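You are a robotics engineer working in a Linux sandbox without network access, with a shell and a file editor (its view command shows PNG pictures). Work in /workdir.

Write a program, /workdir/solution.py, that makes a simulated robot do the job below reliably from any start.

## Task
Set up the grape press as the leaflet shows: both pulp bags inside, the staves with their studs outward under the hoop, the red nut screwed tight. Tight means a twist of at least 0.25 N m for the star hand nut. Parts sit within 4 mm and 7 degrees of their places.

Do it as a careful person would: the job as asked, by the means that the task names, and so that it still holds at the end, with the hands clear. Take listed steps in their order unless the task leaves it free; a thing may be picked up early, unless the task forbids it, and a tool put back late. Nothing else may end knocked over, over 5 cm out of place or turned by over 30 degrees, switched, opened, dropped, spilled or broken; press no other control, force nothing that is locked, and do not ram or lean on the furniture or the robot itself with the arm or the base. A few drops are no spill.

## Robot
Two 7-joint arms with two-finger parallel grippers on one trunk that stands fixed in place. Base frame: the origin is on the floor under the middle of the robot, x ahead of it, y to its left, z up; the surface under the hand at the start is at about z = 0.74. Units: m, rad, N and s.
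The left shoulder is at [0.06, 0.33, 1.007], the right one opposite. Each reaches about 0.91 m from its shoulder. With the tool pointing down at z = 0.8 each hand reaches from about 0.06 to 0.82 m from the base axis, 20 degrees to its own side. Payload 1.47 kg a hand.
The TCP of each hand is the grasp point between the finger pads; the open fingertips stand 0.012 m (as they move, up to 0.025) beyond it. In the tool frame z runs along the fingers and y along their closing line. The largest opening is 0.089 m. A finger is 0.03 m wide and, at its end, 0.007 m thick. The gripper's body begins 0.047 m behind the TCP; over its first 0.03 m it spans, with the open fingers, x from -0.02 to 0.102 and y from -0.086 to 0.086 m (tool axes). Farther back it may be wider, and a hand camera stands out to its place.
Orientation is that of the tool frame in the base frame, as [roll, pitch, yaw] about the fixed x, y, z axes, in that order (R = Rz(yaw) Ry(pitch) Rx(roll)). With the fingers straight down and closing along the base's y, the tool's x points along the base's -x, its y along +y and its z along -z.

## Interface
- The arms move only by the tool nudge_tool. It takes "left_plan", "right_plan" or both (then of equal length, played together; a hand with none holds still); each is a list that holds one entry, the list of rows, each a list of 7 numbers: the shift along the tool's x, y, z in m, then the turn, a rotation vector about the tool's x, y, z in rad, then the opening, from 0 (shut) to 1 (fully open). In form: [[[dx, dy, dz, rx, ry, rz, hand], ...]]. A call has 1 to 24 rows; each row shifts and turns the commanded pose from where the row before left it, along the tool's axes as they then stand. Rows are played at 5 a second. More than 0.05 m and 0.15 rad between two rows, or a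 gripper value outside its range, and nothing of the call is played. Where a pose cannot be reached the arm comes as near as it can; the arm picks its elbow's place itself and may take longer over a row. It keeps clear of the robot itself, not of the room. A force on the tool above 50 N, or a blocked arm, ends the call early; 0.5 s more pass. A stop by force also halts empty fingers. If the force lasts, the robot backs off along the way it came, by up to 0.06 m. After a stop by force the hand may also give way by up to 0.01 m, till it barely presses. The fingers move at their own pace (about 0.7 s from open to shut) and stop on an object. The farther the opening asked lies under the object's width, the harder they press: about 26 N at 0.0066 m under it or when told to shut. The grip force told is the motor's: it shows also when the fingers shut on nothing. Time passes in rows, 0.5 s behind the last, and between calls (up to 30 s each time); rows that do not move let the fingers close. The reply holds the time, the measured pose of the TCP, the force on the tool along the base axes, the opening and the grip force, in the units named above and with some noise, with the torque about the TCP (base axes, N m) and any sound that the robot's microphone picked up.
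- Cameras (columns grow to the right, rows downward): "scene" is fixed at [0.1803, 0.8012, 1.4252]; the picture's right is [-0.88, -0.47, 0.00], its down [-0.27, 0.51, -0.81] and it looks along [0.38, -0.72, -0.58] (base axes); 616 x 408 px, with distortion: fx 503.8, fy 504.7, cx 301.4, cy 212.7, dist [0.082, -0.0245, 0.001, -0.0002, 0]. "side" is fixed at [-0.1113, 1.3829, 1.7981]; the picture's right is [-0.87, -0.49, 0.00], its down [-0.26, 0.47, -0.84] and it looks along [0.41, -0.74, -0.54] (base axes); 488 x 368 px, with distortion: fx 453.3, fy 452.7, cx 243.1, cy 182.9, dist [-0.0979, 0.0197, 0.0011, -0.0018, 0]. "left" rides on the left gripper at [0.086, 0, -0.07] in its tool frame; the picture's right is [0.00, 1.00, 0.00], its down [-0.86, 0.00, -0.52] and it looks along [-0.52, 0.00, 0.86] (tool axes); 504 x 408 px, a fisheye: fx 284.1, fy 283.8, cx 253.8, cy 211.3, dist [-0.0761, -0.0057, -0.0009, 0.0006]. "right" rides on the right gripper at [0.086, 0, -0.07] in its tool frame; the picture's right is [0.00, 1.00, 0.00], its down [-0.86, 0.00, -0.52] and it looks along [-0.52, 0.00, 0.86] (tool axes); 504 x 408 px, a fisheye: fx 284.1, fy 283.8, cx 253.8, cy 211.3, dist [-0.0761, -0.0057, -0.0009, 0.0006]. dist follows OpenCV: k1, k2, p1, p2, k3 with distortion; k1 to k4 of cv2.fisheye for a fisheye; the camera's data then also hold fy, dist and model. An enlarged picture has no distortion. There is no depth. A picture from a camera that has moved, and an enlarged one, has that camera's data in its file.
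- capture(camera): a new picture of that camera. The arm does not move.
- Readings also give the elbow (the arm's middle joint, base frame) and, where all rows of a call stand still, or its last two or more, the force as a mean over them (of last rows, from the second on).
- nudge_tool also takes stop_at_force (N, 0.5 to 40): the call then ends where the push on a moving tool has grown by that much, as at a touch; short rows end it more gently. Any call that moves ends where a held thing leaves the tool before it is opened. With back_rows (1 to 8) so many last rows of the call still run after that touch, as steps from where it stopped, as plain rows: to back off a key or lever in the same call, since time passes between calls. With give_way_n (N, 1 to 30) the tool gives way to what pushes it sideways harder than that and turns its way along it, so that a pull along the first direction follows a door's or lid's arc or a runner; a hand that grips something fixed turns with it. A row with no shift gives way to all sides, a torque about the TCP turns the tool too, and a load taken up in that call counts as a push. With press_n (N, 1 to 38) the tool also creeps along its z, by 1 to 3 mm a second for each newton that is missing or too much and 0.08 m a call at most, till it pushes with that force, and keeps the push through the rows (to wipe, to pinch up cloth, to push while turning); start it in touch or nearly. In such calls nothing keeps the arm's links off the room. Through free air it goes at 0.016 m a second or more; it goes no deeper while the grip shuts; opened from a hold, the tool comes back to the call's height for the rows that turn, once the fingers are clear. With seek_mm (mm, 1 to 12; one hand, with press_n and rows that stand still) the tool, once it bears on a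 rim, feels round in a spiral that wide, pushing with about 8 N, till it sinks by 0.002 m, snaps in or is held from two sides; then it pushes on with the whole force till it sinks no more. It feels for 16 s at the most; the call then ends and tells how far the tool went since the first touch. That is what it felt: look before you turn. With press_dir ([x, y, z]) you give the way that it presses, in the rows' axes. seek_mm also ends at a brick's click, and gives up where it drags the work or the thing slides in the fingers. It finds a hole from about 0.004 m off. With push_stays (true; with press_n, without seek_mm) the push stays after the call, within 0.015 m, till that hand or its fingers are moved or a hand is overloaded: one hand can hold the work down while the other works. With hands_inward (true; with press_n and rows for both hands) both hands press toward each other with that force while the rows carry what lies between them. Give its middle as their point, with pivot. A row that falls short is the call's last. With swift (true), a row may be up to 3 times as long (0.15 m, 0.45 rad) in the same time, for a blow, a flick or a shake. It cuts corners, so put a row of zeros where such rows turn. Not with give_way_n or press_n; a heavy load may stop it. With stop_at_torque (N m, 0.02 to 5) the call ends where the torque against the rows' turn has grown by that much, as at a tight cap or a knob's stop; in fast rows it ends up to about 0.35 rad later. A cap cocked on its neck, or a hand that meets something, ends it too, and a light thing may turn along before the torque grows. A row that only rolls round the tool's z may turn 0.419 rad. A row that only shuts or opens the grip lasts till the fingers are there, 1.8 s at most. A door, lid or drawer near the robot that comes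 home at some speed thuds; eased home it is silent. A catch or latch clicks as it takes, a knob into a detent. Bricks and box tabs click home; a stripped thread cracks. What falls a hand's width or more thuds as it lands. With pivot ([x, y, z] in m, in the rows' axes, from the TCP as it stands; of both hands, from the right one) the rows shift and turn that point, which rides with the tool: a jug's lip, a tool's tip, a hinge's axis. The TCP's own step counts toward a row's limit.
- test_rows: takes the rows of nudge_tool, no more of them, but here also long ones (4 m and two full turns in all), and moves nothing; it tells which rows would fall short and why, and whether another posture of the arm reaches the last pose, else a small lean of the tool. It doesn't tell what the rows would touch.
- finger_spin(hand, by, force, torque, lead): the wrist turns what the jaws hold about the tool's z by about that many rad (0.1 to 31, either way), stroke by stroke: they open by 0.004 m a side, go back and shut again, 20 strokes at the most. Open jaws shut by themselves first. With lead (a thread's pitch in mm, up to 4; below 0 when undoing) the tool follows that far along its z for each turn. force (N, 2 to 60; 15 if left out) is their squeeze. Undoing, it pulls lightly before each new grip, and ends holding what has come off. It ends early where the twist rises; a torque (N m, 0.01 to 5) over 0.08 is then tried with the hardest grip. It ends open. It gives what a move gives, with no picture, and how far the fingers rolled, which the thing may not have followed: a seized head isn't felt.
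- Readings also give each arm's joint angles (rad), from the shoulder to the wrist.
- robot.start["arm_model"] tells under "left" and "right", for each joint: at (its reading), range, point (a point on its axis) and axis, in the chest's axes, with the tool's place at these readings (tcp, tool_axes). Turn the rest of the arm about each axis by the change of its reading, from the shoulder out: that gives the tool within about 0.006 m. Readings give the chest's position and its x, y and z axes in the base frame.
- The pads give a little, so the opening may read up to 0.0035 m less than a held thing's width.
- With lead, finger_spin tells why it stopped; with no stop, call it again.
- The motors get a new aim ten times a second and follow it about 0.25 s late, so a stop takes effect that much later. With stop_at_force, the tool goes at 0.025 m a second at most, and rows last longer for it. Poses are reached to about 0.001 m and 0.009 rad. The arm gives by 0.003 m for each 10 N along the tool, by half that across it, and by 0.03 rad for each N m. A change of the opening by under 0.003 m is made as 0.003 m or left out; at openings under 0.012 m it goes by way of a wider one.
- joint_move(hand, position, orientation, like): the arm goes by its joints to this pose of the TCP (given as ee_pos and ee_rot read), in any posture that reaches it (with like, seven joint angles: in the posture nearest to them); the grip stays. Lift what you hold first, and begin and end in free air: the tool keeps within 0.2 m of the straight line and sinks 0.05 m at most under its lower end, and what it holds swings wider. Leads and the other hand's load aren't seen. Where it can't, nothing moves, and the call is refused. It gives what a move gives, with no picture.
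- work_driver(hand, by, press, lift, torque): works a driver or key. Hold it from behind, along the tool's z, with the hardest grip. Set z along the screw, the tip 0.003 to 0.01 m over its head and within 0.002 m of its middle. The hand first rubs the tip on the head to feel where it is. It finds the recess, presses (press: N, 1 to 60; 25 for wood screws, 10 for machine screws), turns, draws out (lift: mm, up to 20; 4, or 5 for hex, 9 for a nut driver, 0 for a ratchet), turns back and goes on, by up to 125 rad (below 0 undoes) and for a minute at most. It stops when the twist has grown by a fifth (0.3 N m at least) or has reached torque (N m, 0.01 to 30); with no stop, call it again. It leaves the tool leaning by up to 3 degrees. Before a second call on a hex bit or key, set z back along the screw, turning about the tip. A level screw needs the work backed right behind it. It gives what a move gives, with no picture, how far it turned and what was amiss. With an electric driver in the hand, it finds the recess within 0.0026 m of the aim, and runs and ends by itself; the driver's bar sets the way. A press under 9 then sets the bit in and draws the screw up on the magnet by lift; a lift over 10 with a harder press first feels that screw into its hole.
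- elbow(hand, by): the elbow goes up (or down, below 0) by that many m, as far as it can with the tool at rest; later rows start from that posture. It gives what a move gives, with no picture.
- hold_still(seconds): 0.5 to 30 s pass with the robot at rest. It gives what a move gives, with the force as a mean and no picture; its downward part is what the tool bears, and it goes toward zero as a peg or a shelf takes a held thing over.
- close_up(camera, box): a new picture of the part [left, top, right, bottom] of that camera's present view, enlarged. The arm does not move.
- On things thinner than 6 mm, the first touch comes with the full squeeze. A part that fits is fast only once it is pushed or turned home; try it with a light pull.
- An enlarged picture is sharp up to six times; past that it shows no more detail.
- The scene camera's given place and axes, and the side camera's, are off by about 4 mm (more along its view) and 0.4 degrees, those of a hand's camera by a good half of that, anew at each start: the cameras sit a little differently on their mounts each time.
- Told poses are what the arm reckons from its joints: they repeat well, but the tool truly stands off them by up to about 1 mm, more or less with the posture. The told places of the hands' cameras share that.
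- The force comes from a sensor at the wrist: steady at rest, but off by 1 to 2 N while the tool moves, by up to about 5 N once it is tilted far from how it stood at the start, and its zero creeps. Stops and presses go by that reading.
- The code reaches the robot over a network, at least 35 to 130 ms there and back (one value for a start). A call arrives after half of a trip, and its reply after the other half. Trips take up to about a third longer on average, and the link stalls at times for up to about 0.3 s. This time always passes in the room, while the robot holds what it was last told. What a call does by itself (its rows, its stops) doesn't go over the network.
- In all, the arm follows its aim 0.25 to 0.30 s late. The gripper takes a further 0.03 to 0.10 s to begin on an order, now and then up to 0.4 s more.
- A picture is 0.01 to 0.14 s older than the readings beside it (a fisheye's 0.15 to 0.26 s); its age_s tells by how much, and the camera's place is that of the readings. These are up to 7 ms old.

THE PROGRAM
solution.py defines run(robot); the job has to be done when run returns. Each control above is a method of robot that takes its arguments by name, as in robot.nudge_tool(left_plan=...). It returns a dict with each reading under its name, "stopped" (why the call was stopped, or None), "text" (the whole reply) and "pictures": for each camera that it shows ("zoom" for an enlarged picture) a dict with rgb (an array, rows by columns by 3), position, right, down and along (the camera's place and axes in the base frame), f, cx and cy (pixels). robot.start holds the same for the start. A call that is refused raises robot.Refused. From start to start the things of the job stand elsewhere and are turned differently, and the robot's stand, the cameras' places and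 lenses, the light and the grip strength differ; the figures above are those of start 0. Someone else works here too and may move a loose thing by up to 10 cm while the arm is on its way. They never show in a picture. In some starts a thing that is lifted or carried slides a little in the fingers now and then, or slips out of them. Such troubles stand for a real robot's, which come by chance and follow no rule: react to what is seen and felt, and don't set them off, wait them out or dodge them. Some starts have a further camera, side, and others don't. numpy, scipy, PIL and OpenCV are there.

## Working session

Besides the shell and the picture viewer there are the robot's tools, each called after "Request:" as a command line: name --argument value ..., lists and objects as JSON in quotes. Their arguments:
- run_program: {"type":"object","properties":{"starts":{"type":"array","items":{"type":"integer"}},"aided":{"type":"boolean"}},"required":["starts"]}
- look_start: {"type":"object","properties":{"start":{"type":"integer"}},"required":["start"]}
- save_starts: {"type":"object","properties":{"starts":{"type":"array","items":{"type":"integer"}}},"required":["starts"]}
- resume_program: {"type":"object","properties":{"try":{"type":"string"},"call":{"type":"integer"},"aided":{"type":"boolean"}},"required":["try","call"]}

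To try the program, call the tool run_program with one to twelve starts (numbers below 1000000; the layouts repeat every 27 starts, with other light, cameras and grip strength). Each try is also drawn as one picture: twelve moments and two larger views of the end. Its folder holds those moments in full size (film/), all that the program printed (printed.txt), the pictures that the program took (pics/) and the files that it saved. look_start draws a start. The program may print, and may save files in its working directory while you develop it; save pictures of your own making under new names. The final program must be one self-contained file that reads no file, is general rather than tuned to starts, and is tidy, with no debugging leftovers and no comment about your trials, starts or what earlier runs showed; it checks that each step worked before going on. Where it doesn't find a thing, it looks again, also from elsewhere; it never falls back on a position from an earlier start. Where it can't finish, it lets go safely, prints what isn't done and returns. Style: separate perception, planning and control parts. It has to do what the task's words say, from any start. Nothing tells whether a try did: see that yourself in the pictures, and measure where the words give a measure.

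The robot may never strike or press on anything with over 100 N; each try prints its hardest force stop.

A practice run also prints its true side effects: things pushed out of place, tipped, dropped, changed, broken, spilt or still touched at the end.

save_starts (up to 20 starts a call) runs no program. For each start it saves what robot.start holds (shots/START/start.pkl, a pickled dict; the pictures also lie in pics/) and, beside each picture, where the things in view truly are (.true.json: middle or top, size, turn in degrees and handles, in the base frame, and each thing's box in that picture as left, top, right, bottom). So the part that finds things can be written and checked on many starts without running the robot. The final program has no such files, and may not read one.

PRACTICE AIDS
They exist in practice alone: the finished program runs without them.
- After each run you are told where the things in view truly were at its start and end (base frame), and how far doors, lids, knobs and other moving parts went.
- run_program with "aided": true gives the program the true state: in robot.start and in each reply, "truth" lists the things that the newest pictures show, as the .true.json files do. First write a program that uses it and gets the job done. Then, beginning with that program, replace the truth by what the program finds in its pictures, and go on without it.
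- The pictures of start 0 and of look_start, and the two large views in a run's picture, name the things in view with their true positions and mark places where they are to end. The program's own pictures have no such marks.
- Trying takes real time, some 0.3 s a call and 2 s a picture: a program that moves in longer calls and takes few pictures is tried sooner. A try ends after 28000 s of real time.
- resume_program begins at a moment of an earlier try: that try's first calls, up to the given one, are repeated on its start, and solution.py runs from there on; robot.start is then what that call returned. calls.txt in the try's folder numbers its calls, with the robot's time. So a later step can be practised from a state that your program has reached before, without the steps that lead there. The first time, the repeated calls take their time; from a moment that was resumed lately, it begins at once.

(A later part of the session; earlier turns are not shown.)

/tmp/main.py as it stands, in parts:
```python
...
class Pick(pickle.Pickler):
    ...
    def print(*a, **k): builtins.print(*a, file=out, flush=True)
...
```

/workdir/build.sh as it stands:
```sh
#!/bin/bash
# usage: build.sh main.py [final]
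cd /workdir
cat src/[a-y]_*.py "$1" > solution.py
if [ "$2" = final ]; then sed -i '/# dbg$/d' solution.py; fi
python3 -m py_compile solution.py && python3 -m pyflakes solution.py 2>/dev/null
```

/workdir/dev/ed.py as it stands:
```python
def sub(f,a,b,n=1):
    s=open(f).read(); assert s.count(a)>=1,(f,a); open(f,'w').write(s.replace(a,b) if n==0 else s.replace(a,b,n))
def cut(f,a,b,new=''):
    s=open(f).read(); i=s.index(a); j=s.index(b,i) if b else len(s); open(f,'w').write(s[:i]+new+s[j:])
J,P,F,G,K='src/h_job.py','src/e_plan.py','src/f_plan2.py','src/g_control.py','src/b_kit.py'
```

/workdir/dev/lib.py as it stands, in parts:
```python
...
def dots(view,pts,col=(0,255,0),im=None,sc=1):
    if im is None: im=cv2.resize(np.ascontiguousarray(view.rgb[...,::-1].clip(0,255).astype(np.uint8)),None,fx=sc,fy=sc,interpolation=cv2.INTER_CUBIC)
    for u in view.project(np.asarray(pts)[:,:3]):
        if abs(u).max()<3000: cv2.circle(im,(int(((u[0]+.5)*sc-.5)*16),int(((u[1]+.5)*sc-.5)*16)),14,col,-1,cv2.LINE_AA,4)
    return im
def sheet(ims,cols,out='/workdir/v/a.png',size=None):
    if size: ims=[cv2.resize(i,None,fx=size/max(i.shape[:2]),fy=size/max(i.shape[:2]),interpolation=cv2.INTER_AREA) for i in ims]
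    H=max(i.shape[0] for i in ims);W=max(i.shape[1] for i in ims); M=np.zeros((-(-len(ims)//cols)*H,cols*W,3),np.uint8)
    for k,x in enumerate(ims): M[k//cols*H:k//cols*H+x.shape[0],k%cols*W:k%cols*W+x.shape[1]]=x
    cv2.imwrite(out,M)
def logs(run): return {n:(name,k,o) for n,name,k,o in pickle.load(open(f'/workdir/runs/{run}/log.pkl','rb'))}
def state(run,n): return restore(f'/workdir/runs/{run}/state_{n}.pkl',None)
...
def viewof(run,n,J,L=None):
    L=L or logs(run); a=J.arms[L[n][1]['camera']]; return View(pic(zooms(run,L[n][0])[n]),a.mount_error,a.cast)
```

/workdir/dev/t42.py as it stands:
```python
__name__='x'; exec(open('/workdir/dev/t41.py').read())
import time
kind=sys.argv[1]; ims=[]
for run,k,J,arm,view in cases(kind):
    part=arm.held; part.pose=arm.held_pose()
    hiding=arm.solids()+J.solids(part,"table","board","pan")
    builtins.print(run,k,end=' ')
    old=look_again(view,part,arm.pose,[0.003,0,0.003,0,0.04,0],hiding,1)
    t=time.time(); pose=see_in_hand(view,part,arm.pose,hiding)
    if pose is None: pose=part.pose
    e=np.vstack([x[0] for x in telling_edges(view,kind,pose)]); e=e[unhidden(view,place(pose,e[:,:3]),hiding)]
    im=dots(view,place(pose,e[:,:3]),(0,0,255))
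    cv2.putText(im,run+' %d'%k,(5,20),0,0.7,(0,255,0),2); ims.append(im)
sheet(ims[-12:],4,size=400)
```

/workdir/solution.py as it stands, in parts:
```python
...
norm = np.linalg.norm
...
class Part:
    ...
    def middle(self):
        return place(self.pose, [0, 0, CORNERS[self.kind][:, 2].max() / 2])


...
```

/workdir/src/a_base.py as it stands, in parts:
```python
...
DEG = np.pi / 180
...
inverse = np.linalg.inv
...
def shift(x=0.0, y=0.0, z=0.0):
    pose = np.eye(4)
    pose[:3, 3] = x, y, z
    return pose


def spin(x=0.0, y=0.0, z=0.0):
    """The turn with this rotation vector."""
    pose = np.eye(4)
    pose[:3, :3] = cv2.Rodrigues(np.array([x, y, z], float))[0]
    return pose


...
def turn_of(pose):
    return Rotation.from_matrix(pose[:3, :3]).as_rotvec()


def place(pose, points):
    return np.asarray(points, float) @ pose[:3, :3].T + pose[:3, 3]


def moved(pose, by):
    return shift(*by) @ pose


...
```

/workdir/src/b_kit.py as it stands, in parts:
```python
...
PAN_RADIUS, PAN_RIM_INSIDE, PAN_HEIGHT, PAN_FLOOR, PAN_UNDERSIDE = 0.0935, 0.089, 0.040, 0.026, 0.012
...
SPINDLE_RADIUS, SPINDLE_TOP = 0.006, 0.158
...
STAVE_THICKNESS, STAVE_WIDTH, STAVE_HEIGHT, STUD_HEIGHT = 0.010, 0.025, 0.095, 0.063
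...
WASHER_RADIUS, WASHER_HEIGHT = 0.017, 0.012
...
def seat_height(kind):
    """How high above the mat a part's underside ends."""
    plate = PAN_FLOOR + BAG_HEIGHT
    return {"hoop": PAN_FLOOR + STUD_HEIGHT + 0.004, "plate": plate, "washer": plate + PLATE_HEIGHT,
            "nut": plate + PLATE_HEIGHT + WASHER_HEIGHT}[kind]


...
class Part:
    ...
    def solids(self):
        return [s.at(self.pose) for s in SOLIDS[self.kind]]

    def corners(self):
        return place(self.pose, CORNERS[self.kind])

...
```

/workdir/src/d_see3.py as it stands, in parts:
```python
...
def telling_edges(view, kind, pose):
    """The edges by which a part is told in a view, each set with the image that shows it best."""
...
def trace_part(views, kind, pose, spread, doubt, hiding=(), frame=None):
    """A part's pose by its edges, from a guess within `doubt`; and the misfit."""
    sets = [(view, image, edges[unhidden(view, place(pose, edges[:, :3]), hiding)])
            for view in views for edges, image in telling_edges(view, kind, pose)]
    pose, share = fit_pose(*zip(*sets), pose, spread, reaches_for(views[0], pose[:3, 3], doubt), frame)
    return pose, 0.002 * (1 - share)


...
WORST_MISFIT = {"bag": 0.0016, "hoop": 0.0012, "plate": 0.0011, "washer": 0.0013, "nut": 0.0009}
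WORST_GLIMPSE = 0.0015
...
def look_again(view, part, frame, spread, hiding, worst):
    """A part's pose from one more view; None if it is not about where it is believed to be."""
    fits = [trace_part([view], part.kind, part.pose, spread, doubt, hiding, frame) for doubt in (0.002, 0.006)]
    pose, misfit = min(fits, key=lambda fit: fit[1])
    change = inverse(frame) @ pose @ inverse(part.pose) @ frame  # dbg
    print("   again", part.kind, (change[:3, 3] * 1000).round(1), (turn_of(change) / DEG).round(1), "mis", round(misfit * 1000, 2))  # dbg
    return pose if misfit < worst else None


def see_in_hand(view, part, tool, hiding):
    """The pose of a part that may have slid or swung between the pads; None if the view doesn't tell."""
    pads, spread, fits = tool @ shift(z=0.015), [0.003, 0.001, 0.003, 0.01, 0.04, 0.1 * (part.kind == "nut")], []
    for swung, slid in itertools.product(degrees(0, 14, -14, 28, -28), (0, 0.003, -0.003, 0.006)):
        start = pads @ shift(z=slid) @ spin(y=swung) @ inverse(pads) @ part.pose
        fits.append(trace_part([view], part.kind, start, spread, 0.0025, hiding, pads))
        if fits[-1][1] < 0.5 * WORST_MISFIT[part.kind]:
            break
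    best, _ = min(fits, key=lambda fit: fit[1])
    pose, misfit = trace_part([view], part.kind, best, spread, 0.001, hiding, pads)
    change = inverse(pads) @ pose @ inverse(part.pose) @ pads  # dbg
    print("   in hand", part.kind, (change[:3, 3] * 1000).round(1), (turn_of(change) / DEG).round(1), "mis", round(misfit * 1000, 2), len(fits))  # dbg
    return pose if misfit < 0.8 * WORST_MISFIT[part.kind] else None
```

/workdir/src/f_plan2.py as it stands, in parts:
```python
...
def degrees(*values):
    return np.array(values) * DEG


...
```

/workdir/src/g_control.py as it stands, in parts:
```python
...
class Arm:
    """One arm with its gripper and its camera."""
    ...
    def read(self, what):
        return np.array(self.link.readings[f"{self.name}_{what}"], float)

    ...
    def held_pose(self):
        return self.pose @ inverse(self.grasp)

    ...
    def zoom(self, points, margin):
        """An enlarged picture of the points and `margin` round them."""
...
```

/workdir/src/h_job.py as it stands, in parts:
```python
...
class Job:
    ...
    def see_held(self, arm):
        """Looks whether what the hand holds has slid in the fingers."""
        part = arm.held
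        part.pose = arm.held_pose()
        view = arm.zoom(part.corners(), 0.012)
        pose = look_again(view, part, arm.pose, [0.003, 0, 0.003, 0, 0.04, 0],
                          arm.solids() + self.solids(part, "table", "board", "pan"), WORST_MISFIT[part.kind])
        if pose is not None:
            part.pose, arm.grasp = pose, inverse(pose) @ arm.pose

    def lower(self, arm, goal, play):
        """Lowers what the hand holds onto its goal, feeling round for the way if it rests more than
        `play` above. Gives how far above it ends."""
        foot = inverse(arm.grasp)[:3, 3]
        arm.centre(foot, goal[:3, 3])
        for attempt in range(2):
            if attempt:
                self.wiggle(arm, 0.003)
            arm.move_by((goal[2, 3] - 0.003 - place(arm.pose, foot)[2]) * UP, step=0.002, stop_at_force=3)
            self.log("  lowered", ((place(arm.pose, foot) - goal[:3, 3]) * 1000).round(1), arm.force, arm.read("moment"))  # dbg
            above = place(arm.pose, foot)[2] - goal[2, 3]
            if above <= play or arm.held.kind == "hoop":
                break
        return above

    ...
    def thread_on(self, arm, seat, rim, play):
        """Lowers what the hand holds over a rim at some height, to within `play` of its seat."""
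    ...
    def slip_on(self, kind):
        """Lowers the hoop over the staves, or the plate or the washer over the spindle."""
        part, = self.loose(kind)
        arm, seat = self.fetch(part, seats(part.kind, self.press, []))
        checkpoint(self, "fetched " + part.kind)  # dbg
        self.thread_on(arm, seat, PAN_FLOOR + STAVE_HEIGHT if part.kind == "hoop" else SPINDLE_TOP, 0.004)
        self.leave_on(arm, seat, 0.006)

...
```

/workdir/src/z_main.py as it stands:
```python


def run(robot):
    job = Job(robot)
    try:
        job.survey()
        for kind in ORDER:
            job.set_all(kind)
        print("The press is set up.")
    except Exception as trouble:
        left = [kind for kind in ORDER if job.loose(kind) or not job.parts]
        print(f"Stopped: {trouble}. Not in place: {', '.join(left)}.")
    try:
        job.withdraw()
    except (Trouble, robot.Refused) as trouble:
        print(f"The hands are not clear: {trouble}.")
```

View /workdir/v/a.png

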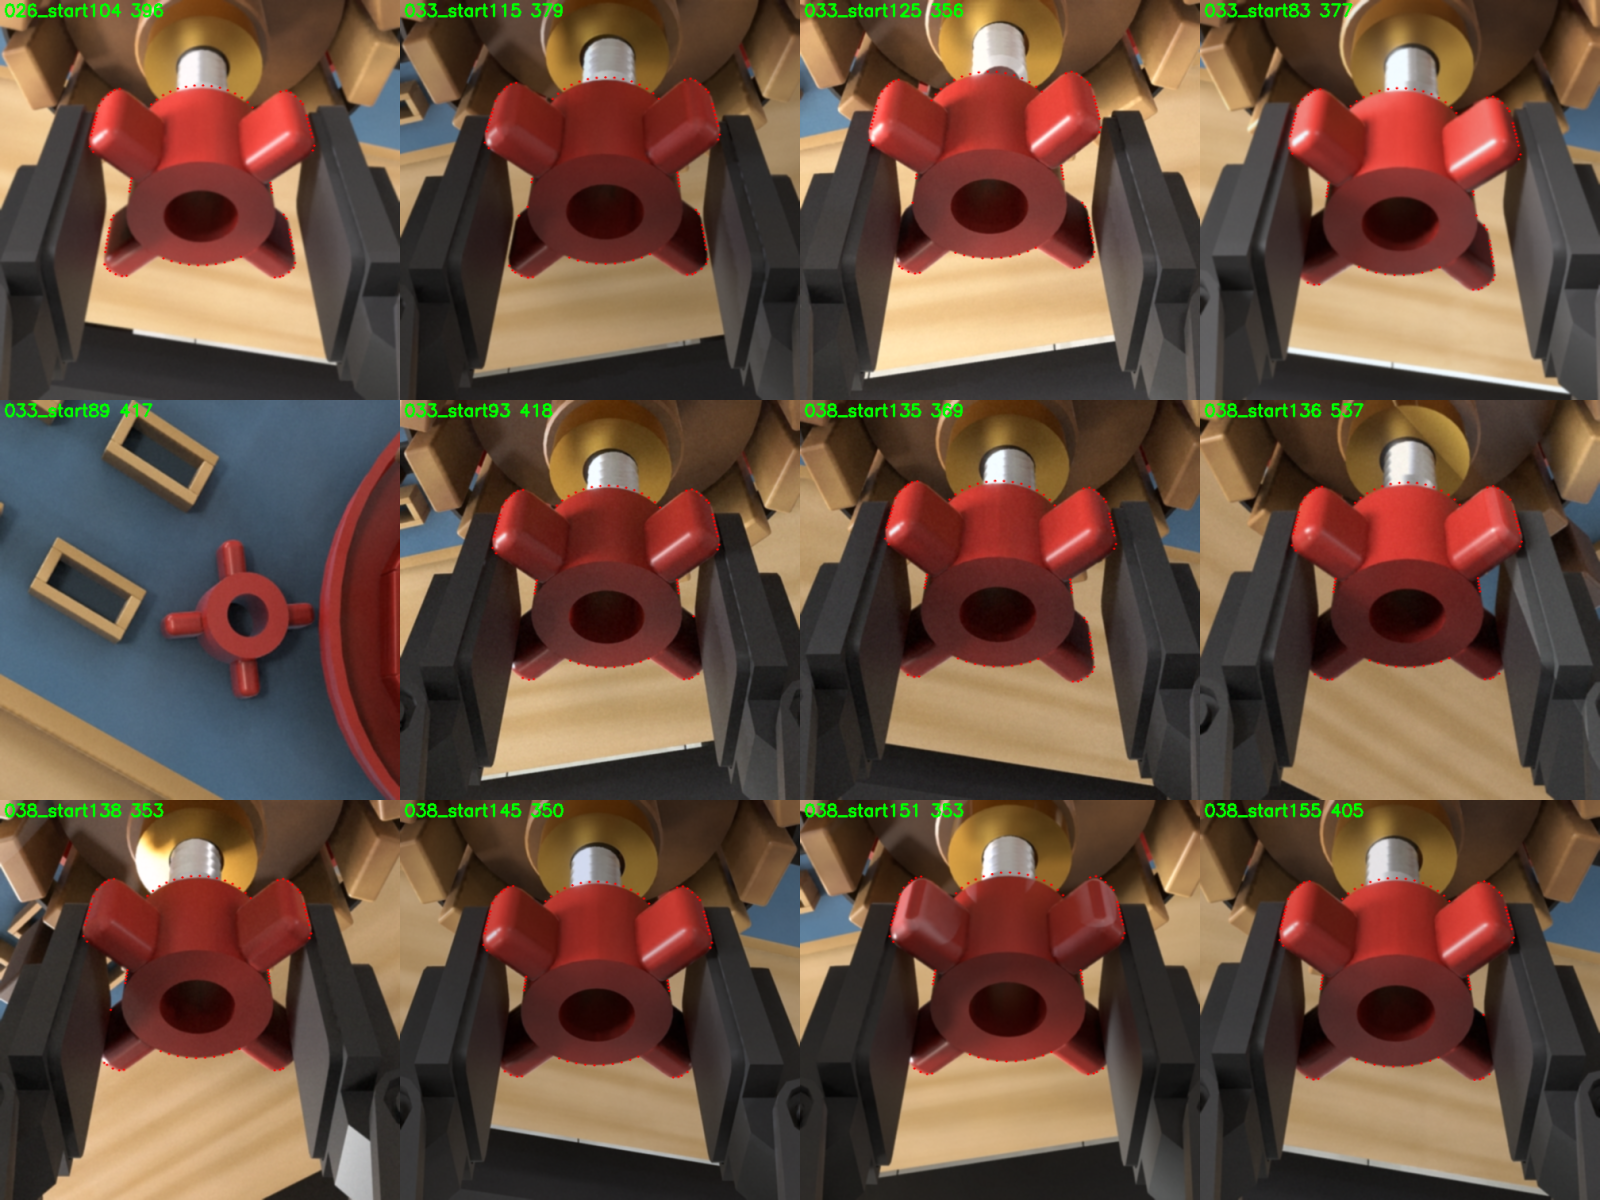

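```bash
cd /workdir && python3 - <<'E'
exec(open('dev/ed.py').read())
D='src/d_see3.py'
cut(D,'def see_in_hand(',None,'''SPREAD_IN_HAND = {"hoop": [0.003, 0, 0.003, 0, 0.04, 0], "nut": [0.003, 0.001, 0.003, 0.01, 0.04, 0.1],
                  "plate": [0.003, 0.001, 0.003, 0.01, 0.04, 0], "washer": [0.003, 0.001, 0.003, 0.01, 0.1, 0]}


def see_in_hand(view, part, tool, hiding):
    """The pose of a part that may have slid or swung between the pads; None if the view doesn't tell."""
    pads, spread, worst, fits = tool @ shift(z=0.015), SPREAD_IN_HAND[part.kind], WORST_MISFIT[part.kind], []
    for swung, slid in itertools.product(degrees(0, 14, -14, 28, -28), (0, 0.003, -0.003, 0.006)):
        start = pads @ shift(z=slid) @ spin(y=swung) @ inverse(pads) @ part.pose
        pose, misfit = trace_part([view], part.kind, start, spread, 0.0025, hiding, pads)
        fits.append((misfit + worst * (15 * abs(slid) + 0.5 * abs(swung)), pose))
        if misfit < 0.4 * worst:
            break
    pose, misfit = trace_part([view], part.kind, min(fits, key=lambda fit: fit[0])[1], spread, 0.001, hiding, pads)
    change = inverse(pads) @ pose @ inverse(part.pose) @ pads  # dbg
    print("   in hand", part.kind, (change[:3, 3] * 1000).round(1), (turn_of(change) / DEG).round(1), "mis", round(misfit * 1000, 2), len(fits))  # dbg
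    return pose if misfit < 0.8 * worst else None
''')
cut(J,'''        view = arm.zoom(part.corners(), 0.012)
        pose = look_again(''','''    def lower(''','''        pose = see_in_hand(arm.zoom(part.corners(), 0.012), part, arm.pose,
                           arm.solids() + self.solids(part, "table", "board", "pan"))
        if pose is not None:
            if part.kind == "nut":  # it is turned about the middle between the fingers
                across = arm.pose[:3, 1]
                pose = moved(pose, across * (across @ (part.pose - pose)[:3, 3]))
            part.pose, arm.grasp = pose, inverse(pose) @ arm.pose

''')
sub(J,'''        """Lowers the hoop over the staves, or the plate or the washer over the spindle."""''','''        """Lowers the hoop over the staves, or the plate or the washer over the spindle.
        The washer, once it is well on, may slide the rest of the way."""''')
sub(J,'''        self.thread_on(arm, seat, PAN_FLOOR + STAVE_HEIGHT if part.kind == "hoop" else SPINDLE_TOP, 0.004)
''','''        rim = PAN_FLOOR + STAVE_HEIGHT if kind == "hoop" else SPINDLE_TOP
        self.thread_on(arm, seat, rim, rim - seat_height(kind) - WASHER_HEIGHT if kind == "washer" else 0.004)
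''')
E
grep -n "look_again\|WORST_GLIMPSE" src/*.py; sed -n 40,52p src/b_kit.py
for k in hoop plate washer nut; do python3 dev/t42.py $k | paste - - | sed 's/  */ /g' | cut -c1-170; done
cat > dev/t43.py <<'E'
exec(open('/workdir/dev/lib.py').read())
run='038_start136'; L=logs(run); ims=[]
for n in (311,352,391,432,475):
    J=state(run,n); arm=J.arms['left']; part=arm.held
    k=[k for k in range(n+1,n+16) if L[k][0]=='close_up'][2]
    for j in range(n+1,k+1): J.link.readings={**J.link.readings,**L[j][2]}
    view=viewof(run,k,J,L); part.pose=arm.held_pose(); hiding=arm.solids()+J.solids(part,"table","board","pan")
    pose=see_in_hand(view,part,arm.pose,hiding)
    if pose is None: pose=part.pose
    e=np.vstack([x[0] for x in telling_edges(view,'washer',pose)]); ims.append(dots(view,place(pose,e[:,:3]),(0,0,255)))
sheet(ims,5,size=320)
E
python3 dev/t43.py
```

```text
src/d_see3.py:203:WORST_GLIMPSE = 0.0015
src/d_see3.py:231:def look_again(view, part, frame, spread, hiding, worst):
src/h_job.py:289:        pose = look_again(arm.zoom(part.corners(), 0.015), part, shift(*part.middle()), spread,
src/h_job.py:290:                          self.solids(part, "table", "board", "pan") + arm.solids(), WORST_GLIMPSE)
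def pocket_pose(press, side):
    """Where a bag stands, beyond the rib (side 0) or before it (1); its x is toward its round side."""
    return press @ spin(z=side * np.pi) @ shift(BAG_FROM_SPINDLE, 0, PAN_FLOOR)


def seat_height(kind):
    """How high above the mat a part's underside ends."""
    plate = PAN_FLOOR + BAG_HEIGHT
    return {"hoop": PAN_FLOOR + STUD_HEIGHT + 0.004, "plate": plate, "washer": plate + PLATE_HEIGHT,
            "nut": plate + PLATE_HEIGHT + WASHER_HEIGHT}[kind]


def bag_corners(scale, z):
026_start100 265 again hoop [ 1.6 -0. -0.8] [ 0. -0.1 0. ] mis 0.55	 in hand hoop [ 1.6 -0. -0.8] [ 0. -0.1 0. ] mis 0.56 20
026_start104 290 again hoop [ 1.1 -0. -0.1] [ 0. -0.8 0. ] mis 0.47	 in hand hoop [ 1. -0. -0.1] [ 0. -0.8 0. ] mis 0.49 1
033_start115 277 again hoop [0.2 0. 3.9] [-0. -0.9 0. ] mis 0.64	 in hand hoop [0. 0. 4.] [-0. -0.9 0. ] mis 0.65 20
033_start125 276 again hoop [1.7 0. 0.6] [ 0. -1. -0.] mis 0.63	 in hand hoop [1.5 0. 0.6] [ 0. -1.1 -0. ] mis 0.63 20
033_start83 301 again hoop [-0.5 0. 3.8] [ 0. -0.4 -0. ] mis 0.57	 in hand hoop [-0.6 0. 4.1] [ 0. -0.5 -0. ] mis 0.6 20
033_start89 330 again hoop [1.7 0. 0. ] [ 0. -0.2 -0. ] mis 0.85	 in hand hoop [1.6 0. 0. ] [ 0. -0.2 -0. ] mis 0.85 20
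033_start93 342 again hoop [ 1.1 -0. -1.4] [ 0. -0.4 0. ] mis 0.5	 in hand hoop [ 1. -0. -1.4] [ 0. -0.5 0. ] mis 0.5 20
035_start101 744 again hoop [ 1.1 -0. 0.2] [ 0. -0.9 0. ] mis 0.53	 in hand hoop [ 0.9 -0. 0.2] [ 0. -0.9 0. ] mis 0.53 20
035_start104 1320 again hoop [ 2.3 -0. 1.1] [ 0. -0.8 0. ] mis 0.56	 in hand hoop [ 2.1 -0. 1.1] [ 0. -0.8 0. ] mis 0.56 20
038_start135 294 again hoop [1.8 0. 0.5] [ 0. -1. -0.] mis 0.53	 in hand hoop [1.6 0. 0.5] [ 0. -1. -0.] mis 0.53 20
038_start136 258 again hoop [ 1.6 -0. -1.4] [ 0. -0.6 0. ] mis 0.5	 in hand hoop [ 1.5 -0. -1.4] [ 0. -0.6 0. ] mis 0.5 20
038_start138 276 again hoop [ 0.3 0. -1.2] [-0. -0.7 -0. ] mis 0.77	 in hand hoop [ 0.1 0. -1.2] [-0. -0.7 0. ] mis 0.77 20
038_start145 259 again hoop [ 0.4 -0. 0.5] [-0. -0.6 0. ] mis 0.47	 in hand hoop [ 0.3 -0. 0.5] [-0. -0.6 0. ] mis 0.47 1
038_start151 275 again hoop [0. 0. 0.] [ 0. -0.6 -0. ] mis 0.6	 in hand hoop [-0.1 0. 0.1] [ 0. -0.6 -0. ] mis 0.6 20
038_start155 329 again hoop [ 1.6 -0. 0.9] [-0. -1. 0.] mis 0.44	 in hand hoop [ 1.4 -0. 0.9] [-0. -1. 0.] mis 0.48 1
026_start100 287 again plate [-0.1 -0. 0.4] [ 0. -0.1 -0. ] mis 0.31	 in hand plate [-0.2 -0.2 0.6] [ 0. 0.1 -0. ] mis 0.18 1
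026_start104 312 again plate [-0.2 -0. 0.9] [-0. 0.1 -0. ] mis 0.41	 in hand plate [-0.2 -0. 0.9] [-0.1 0.1 -0. ] mis 0.39 1
033_start115 298 again plate [ 0.6 -0. -1.3] [ 0. -0.9 0. ] mis 1.2	 in hand plate [-0.6 -0.8 -0.3] [ 0.1 -0.1 0. ] mis 0.29 1
033_start125 297 again plate [ 0.1 -0. -0.4] [0. 0.2 0. ] mis 1.13	 in hand plate [-0.5 -0.5 0.2] [-0. 0.1 -0. ] mis 0.53 20
033_start83 321 again plate [-0.6 0. 0.8] [-0. 0.3 -0. ] mis 0.99	 in hand plate [-2.6 0.6 4.2] [-0.1 5. -0. ] mis 0.57 20
033_start89 350 again plate [0.2 0. 1.6] [-0. 0.1 -0. ] mis 0.39	 in hand plate [0.3 0.1 1.6] [ 0.1 0. -0. ] mis 0.39 1
033_start93 361 again plate [ 0.7 -0. -0.8] [ 0. -0.7 0. ] mis 0.87	 in hand plate [ 0.1 -0.4 -0.3] [ 0. -0.4 -0. ] mis 0.4 1
038_start135 314 again plate [ 0.1 -0. -0. ] [ 0. -1.2 0. ] mis 0.94	 in hand plate [-0.5 -0.6 0.5] [ 0.1 -0.7 0. ] mis 0.16 1
038_start136 276 again plate [0.4 0. 0.7] [-0. -0.3 -0. ] mis 0.14	 in hand plate [0.4 0. 0.7] [-0.1 -0.2 0. ] mis 0.14 1
038_start138 295 again plate [ 0.4 -0. 0.5] [ 0. -0.5 0. ] mis 0.05	 in hand plate [ 0.2 -0.1 0.6] [ 0. -0.5 -0. ] mis 0.05 1
038_start145 279 again plate [ 0.1 0. -0.3] [-0. -0.6 -0. ] mis 0.44	 in hand plate [-0.4 0.2 -0.1] [-0.3 -0.4 0. ] mis 0.23 1
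038_start151 296 again plate [ 0.7 -0. -0.6] [0. 0.2 0. ] mis 0.43	 in hand plate [ 0.5 -0.3 -0.3] [0.1 0.1 0. ] mis 0.31 1
038_start155 349 again plate [ 1.1 -0. -2.2] [ 0. -1.2 0. ] mis 1.1	 in hand plate [ 0.4 -0.7 -1.7] [-0.1 -0.9 0. ] mis 0.36 1
026_start100 310 again washer [ 0.5 -0. 0.2] [ 0. -0.3 0. ] mis 0.74	 in hand washer [ 0.5 -0.2 0.1] [-0. 0.1 -0. ] mis 0.43 1
026_start104 348 again washer [-0.5 0. 2.2] [-0. -0.6 0. ] mis 1.18	 in hand washer [0.4 0.4 1. ] [ 0. -0. 0.] mis 0.0 1
033_start115 334 again washer [ 0. -0. 1.3] [ 0. -0. -0.] mis 1.55	 in hand washer [ 0.4 -0.8 0.9] [-0. -0.1 0. ] mis 0.02 1
033_start125 320 again washer [ 0.1 -0. 0.6] [ 0. -0.3 0. ] mis 0.78	 in hand washer [-0. -0.2 0.6] [ 0.1 -0.2 -0. ] mis 0.45 1
033_start83 341 again washer [-0.7 0. 0.1] [-0. 0.1 -0. ] mis 0.97	 in hand washer [-0.3 0.3 -0.3] [0.4 0.3 0. ] mis 0.67 10
033_start89 371 again washer [0.2 0. 0.4] [-0. -0.3 -0. ] mis 0.75	 in hand washer [0.4 0.2 0. ] [0. 0.1 0. ] mis 0.33 1
033_start93 382 again washer [-0.3 -0. 1.6] [ 0. -0.9 0. ] mis 0.95	 in hand washer [ 0.9 -0.4 -0. ] [0.2 0.2 0. ] mis 0.15 1
038_start135 334 again washer [ 4. 0. -3.7] [-0. -0.5 -0. ] mis 1.36	 in hand washer [ 1. -0.6 4.2] [-0.1 -0.2 0. ] mis 0.06 2
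038_start136 313 again washer [-3.5 -0. 5.8] [ 0. -2.5 0. ] mis 1.21	 in hand washer [ 0.3 -0.9 1.1] [-0. 0.1 -0. ] mis 0.07 1
038_start136 354 again washer [-0.5 -0. 1.5] [ 0. -0.9 0. ] mis 0.75	 in hand washer [ 0. -0.3 0.6] [ 0. -0.4 -0. ] mis 0.02 1
038_start136 393 again washer [-1.5 -0. 3.5] [ 0. -1.2 -0. ] mis 1.15	 in hand washer [ 0.6 -0.6 1.1] [-0.6 0. -0. ] mis 0.07 1
038_start136 434 again washer [-2.7 -0. 3.6] [ 0. -1.6 0. ] mis 1.07	 in hand washer [-0.5 -0.6 0.9] [ 0. -0.2 -0. ] mis 0.09 1
038_start136 477 again washer [-2. -0. 4.] [ 0. -1.6 0. ] mis 1.03	 in hand washer [ 0.2 -0.6 1.3] [-0.2 -0.1 0. ] mis 0.13 1
038_start136 519 again washer [-1.7 -0. 2.2] [ 0. -0.6 -0. ] mis 0.88	 in hand washer [-1.1 -0.3 1.3] [0. 0. 0.] mis 0.1 1
038_start138 316 again washer [0.6 0. 0.6] [-0. 0.3 -0. ] mis 0.71	 in hand washer [0.8 0.2 0.4] [-0.1 0.7 -0. ] mis 0.47 1
038_start145 315 again washer [ 0.2 0. -0.5] [-0. -0.5 -0. ] mis 1.17	 in hand washer [ 0.2 0.4 -0.8] [-0.5 -0.3 0. ] mis 0.15 1
038_start151 318 again washer [ 0.4 -0. 0.6] [ 0. -0.6 0. ] mis 1.04	 in hand washer [ 0.6 -0.3 0.1] [ 0.1 -0.2 -0. ] mis 0.38 1
038_start155 369 again washer [1.2 0. 0.7] [-0. -2.2 -0. ] mis 0.5	 in hand washer [0.6 0. 0.8] [-0.1 -2.3 0. ] mis 0.53 1
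026_start100 332 again nut [-1.5 -0. 4.2] [ 0. -0.2 0. ] mis 0.68	 in hand nut [-0.1 -0.4 2.8] [-0.2 0.9 0. ] mis 0.6 20
026_start104 396 again nut [ 0.3 -0. 1.2] [ 0. -0.1 0. ] mis 1.1	 in hand nut [ 0. -0.2 1.3] [-0. 0.3 1. ] mis 0.47 20
033_start115 379 again nut [-3.8 -0. 4.3] [ 0. -0.2 0. ] mis 1.64	 in hand nut [ 1.3 -1.7 -0.5] [-0.1 1. -1.4] mis 0.48 20
033_start125 356 again nut [-3.7 0. 4.3] [-0. 0.7 -0. ] mis 1.52	 in hand nut [ 0.3 -2. 0.6] [-0.3 0.7 -3.3] mis 0.33 20
033_start83 377 again nut [-3.2 -0. 2.6] [0. 0.4 0. ] mis 1.47	 in hand nut [-0.3 -1.5 0.4] [0.2 0.3 3.6] mis 0.4 20
033_start89 417 again nut [0. 0. 0.] [-0. 0. 0.] mis 2.0	 in hand nut [0. 0. 0.] [-0. 0. 0.] mis 2.0 20
033_start93 418 again nut [-1.3 -0. 3.1] [ 0. -0.7 -0. ] mis 0.85	 in hand nut [ 0. -0.5 1.6] [-0. 0.5 0.1] mis 0.47 20
038_start135 369 again nut [-3.5 -0. 6.2] [ 0. -2.6 -0. ] mis 1.49	 in hand nut [ 0.7 -2. 1.6] [-0. -0. 2.1] mis 0.41 20
038_start136 537 again nut [ 0.5 -0. 0.7] [ 0. 0.2 -0. ] mis 0.58	 in hand nut [ 0.6 -0. 0.7] [ 0. 0.3 -0.1] mis 0.58 20
038_start138 353 again nut [-1.5 0. 3.7] [-0. -1.5 0. ] mis 1.07	 in hand nut [-0.2 0.7 2. ] [ 0.1 0. -0. ] mis 0.51 20
038_start145 350 again nut [0.3 0. 1.1] [-0. -0.3 0. ] mis 0.7	 in hand nut [0.6 0.2 0.9] [-0.2 -0.1 -0.2] mis 0.42 20
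038_start151 353 again nut [-0.2 -0. 1. ] [ 0. -0.5 0. ] mis 0.66	 in hand nut [ 1.3 -0.3 -0.2] [-0.1 -0. -0.5] mis 0.6 20
038_start155 405 again nut [-0.7 -0. 1.9] [ 0. -1.2 0. ] mis 0.71	 in hand nut [ 0.3 -0.5 0.7] [-0.1 -0.2 0.1] mis 0.52 20
   in hand washer [ 2.9 -0.2 -0.1] [  0.5 -23.8  -0.1] mis 0.7 20
   in hand washer [ 0.4 -0.7  0.5] [ 0.5 -6.5 -0. ] mis 0.19 1
   in hand washer [ 0.9 -0.5  0.8] [  0.9 -14.9  -0. ] mis 0.43 1
   in hand washer [ 0.  -0.4  1.3] [ 0.1 -7.8 -0. ] mis 0.2 1
   in hand washer [ 1.  -0.5  0.9] [ 0.5 -9.2 -0. ] mis 0.26 1
```

View /workdir/v/a.png

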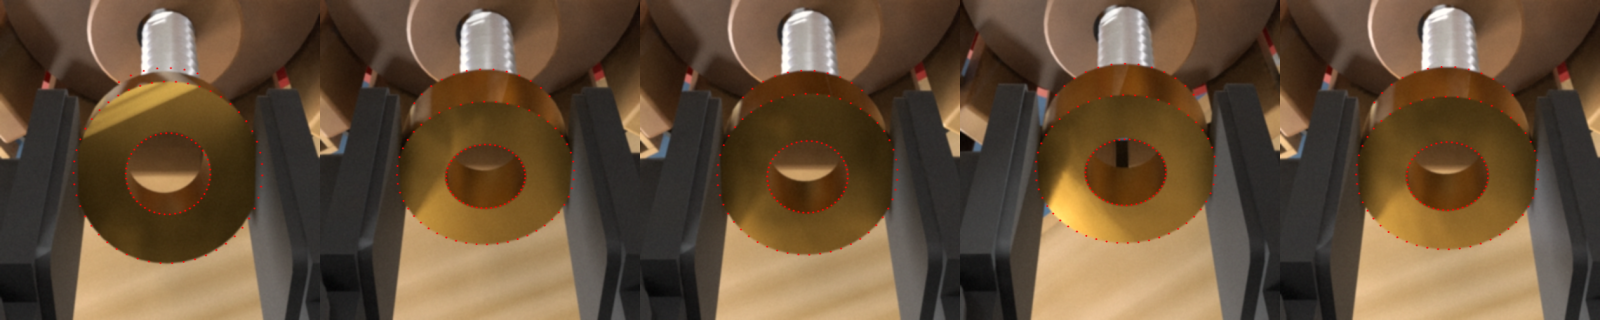

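```bash
cd /workdir && python3 - <<'E'
exec(open('dev/ed.py').read())
D='src/d_see3.py'
sub(D,'''        fits.append((misfit + worst * (15 * abs(slid) + 0.5 * abs(swung)), pose))
''','''        change = inverse(part.pose) @ pose
        fits.append((misfit + worst * (15 * norm(change[:3, 3]) + 0.5 * norm(turn_of(change))), pose))
''')
sub(D,'''def look_again(view, part, frame, spread, hiding, worst):
    """A part's pose from one more view; None if it is not about where it is believed to be."""
''','''def look_again(view, part, spread, hiding):
    """A part's pose from one more view; None if it is not about where it is believed to be."""
    frame = shift(*part.middle())
''')
sub(D,'''    return pose if misfit < worst else None
''','''    return pose if misfit < WORST_GLIMPSE else None
''')
sub(J,'''        pose = look_again(arm.zoom(part.corners(), 0.015), part, shift(*part.middle()), spread,
                          self.solids(part, "table", "board", "pan") + arm.solids(), WORST_GLIMPSE)''','''        hiding = self.solids(part, "table", "board", "pan") + arm.solids()
        pose = look_again(arm.zoom(part.corners(), 0.015), part, spread, hiding)''')
E
sed -n '/^def look_again/,$p' src/d_see3.py; sed -i '/old=look_again/d' dev/t42.py
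for k in plate washer nut hoop; do python3 dev/t42.py $k | sed 's/  */ /g' | cut -c1-170 | grep -E "start(83|135|115)"; done; python3 dev/t43.py
./build.sh src/z_main.py final; cp solution.py final_039.py
```

```text
def look_again(view, part, spread, hiding):
    """A part's pose from one more view; None if it is not about where it is believed to be."""
    frame = shift(*part.middle())
    fits = [trace_part([view], part.kind, part.pose, spread, doubt, hiding, frame) for doubt in (0.002, 0.006)]
    pose, misfit = min(fits, key=lambda fit: fit[1])
    change = inverse(frame) @ pose @ inverse(part.pose) @ frame  # dbg
    print("   again", part.kind, (change[:3, 3] * 1000).round(1), (turn_of(change) / DEG).round(1), "mis", round(misfit * 1000, 2))  # dbg
    return pose if misfit < WORST_GLIMPSE else None


SPREAD_IN_HAND = {"hoop": [0.003, 0, 0.003, 0, 0.04, 0], "nut": [0.003, 0.001, 0.003, 0.01, 0.04, 0.1],
                  "plate": [0.003, 0.001, 0.003, 0.01, 0.04, 0], "washer": [0.003, 0.001, 0.003, 0.01, 0.1, 0]}


def see_in_hand(view, part, tool, hiding):
    """The pose of a part that may have slid or swung between the pads; None if the view doesn't tell."""
    pads, spread, worst, fits = tool @ shift(z=0.015), SPREAD_IN_HAND[part.kind], WORST_MISFIT[part.kind], []
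    for swung, slid in itertools.product(degrees(0, 14, -14, 28, -28), (0, 0.003, -0.003, 0.006)):
        start = pads @ shift(z=slid) @ spin(y=swung) @ inverse(pads) @ part.pose
        pose, misfit = trace_part([view], part.kind, start, spread, 0.0025, hiding, pads)
        change = inverse(part.pose) @ pose
        fits.append((misfit + worst * (15 * norm(change[:3, 3]) + 0.5 * norm(turn_of(change))), pose))
        if misfit < 0.4 * worst:
            break
    pose, misfit = trace_part([view], part.kind, min(fits, key=lambda fit: fit[0])[1], spread, 0.001, hiding, pads)
    change = inverse(pads) @ pose @ inverse(part.pose) @ pads  # dbg
    print("   in hand", part.kind, (change[:3, 3] * 1000).round(1), (turn_of(change) / DEG).round(1), "mis", round(misfit * 1000, 2), len(fits))  # dbg
    return pose if misfit < 0.8 * worst else None
033_start115 298 in hand plate [-0.6 -0.8 -0.3] [ 0.1 -0.1 0. ] mis 0.29 1
033_start83 321 in hand plate [-0.4 0.5 0.6] [ 0.3 -0.1 -0. ] mis 0.52 20
038_start135 314 in hand plate [-0.5 -0.6 0.5] [ 0.1 -0.7 0. ] mis 0.16 1
033_start115 334 in hand washer [ 0.4 -0.8 0.9] [-0. -0.1 0. ] mis 0.02 1
033_start83 341 in hand washer [-0.3 0.3 -0.3] [ 0.4 0.4 -0. ] mis 0.67 10
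038_start135 334 in hand washer [ 1. -0.6 4.2] [-0.1 -0.2 0. ] mis 0.06 2
033_start115 379 in hand nut [ 1.3 -1.7 -0.5] [-0.1 1. -1.4] mis 0.48 20
033_start83 377 in hand nut [-0.3 -1.5 0.4] [0.2 0.3 3.6] mis 0.4 20
038_start135 369 in hand nut [ 0.7 -2. 1.6] [-0. -0. 2.1] mis 0.41 20
033_start115 277 in hand hoop [0. 0. 4.] [-0. -0.9 0. ] mis 0.65 20
033_start83 301 in hand hoop [-0.6 0. 4.1] [ 0. -0.5 -0. ] mis 0.6 20
038_start135 294 in hand hoop [1.6 0. 0.5] [ 0. -1. -0.] mis 0.53 20
   in hand washer [ 1.9 -0.2  1.1] [  0.2 -26.9  -0.1] mis 0.75 20
   in hand washer [ 0.4 -0.7  0.5] [ 0.5 -6.5 -0. ] mis 0.19 1
   in hand washer [ 0.9 -0.5  0.8] [  0.9 -14.9  -0. ] mis 0.43 1
   in hand washer [ 0.  -0.4  1.3] [ 0.1 -7.8 -0. ] mis 0.2 1
   in hand washer [ 1.  -0.5  0.9] [ 0.5 -9.2 -0. ] mis 0.26 1
```

```bash
cd /workdir && grep -B8 -A10 "missed" runs/038_start135/dbg.txt | cut -c1-170; echo ------; grep -B12 -A12 "missed" runs/038_start155/dbg.txt | cut -c1-170
```

```text
[51s #29] take bag left cost 1.5 w 0.04 0.061 roll 0 lean [20, 20] to [ 0.635 -0.019  0.778] 0
   again bag [-0.3  0.8  0. ] [0.  0.  1.2] mis 0.72
   grip bag 0.038 27.7 [ 0.2  0.4 -0.2]
[74s #40]   lowered [0.4 0.1 1. ] [ 0.1  0.2 -0.4] [-0.08 -0.01 -0.02]
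   again bag [1.7 1.  0. ] [0.  0.  0.8] mis 0.75
   recognise bag [0.607  0.3951 0.7579] yaw -59.3 tilt 74.0 mis 0.29
[86s #49] take bag left cost 11.9 w 0.055 0.066 roll 0 lean [17, 47] to [ 0.396 -0.018  0.901] 133
   again bag [-0.8 -0.6 -0. ] [-0.  -0.   0.8] mis 0.98
   missed [-0.1 -8.2 28.3] [-0.3  0.   0.1]
[103s #55]   elsewhere bag 0.005 [0.6   0.416 0.752]
   recognise bag [0.6063 0.3948 0.7574] yaw -67.5 tilt 73.9 mis 0.34
[106s #58] take bag left cost 13.6 w 0.055 0.066 roll 6 lean [22, 45] to [ 0.396 -0.018  0.9  ] 132
   elbow 0 44 13 6.900000000000006 [ 0.1  0.5 -0.9]
   again bag [-2.6 -1.  -0. ] [ 0.  -0.  -0.6] mis 1.09
   grip bag 0.0577 28.1 [ 0.5 -1.7  2.8]
   elbow 0 -36 -15 1.4000000000000057 [ 0.1  0.1 -0.5]
   offered [ 3.2 -6.   1.1] [-0.8 -4.7 -3.5] mis 0.62
   grip bag 0.0385 27.8 [ 1.4 -2.   0.2]
[155s #79] put down [-0.0008 -0.0006  0.0017] [ 0.1 -0.5  0.4]
------
   drift left [-0.1  1.2 -1. ]
   settle [-0.7 -0.3] 0.77
   settle [-0.6 -0.5] 0.82
   boxes 114 [(0.8, [621.0, 248.0, 801.0])]
   stud [np.float64(-0.17), np.float64(-0.41), np.float64(-0.08), np.float64(-0.42)]
[414s #210] found stave [0.6209 0.2475 0.8006] tilt 170 stud [-0.98  0.05 -0.17]
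   settle [-0.4 -0.5] 0.74
   boxes 108 [(0.8, [621.0, 247.0, 800.0])]
   stud [np.float64(0.01), np.float64(-0.34), np.float64(-0.09), np.float64(-0.26)]
[432s #216] found stave [0.6209 0.247  0.7999] tilt 170 stud [-0.99 -0.02 -0.17]
[432s #216] take stave left cost 8.9 w 0.01 0.027 roll 0 lean [47, 45] to [0.505 0.129 0.753] 90
   grip stave 0.0175 27.7 [-1.  -0.3  0.9]
   missed [ 0.6 -0.3 -0.6] [-0.1  0.1  0. ]
   settle [-0.5  0.2] 0.81
   settle [-0.7 -0.4] 0.79
   boxes 154 [(0.81, [624.0, 248.0, 800.0])]
   stud [np.float64(-0.13), np.float64(-0.25), np.float64(0.11), np.float64(-0.43)]
[472s #228] found stave [0.6237 0.2476 0.8003] tilt 6 stud [-0.99 -0.03 -0.1 ]
[472s #228] take stave left cost 0.2 w 0.01 0.027 roll 0 lean [6, 0] to [ 0.651 -0.012  0.792] 0
   settle [ 0.6 -1.1] 0.84
   stud [np.float64(0.37), np.float64(-0.25), np.float64(-0.33), np.float64(-0.28)]
   grip stave 0.0099 28.2 [-0.2  0.2  0.7]
[503s #236] seen stave [-0.4  0.8 -0. ] [-0.  2. -0.] 0.94 pan [-1.2 -0.1] 0.79
[507s #238] probe [ 0.1 -0.5 -5.3] [0.1 0.  0.5]
[509s #239] home [  0.2  -0.5 -12.9] [-0.1  0.   1. ]
```

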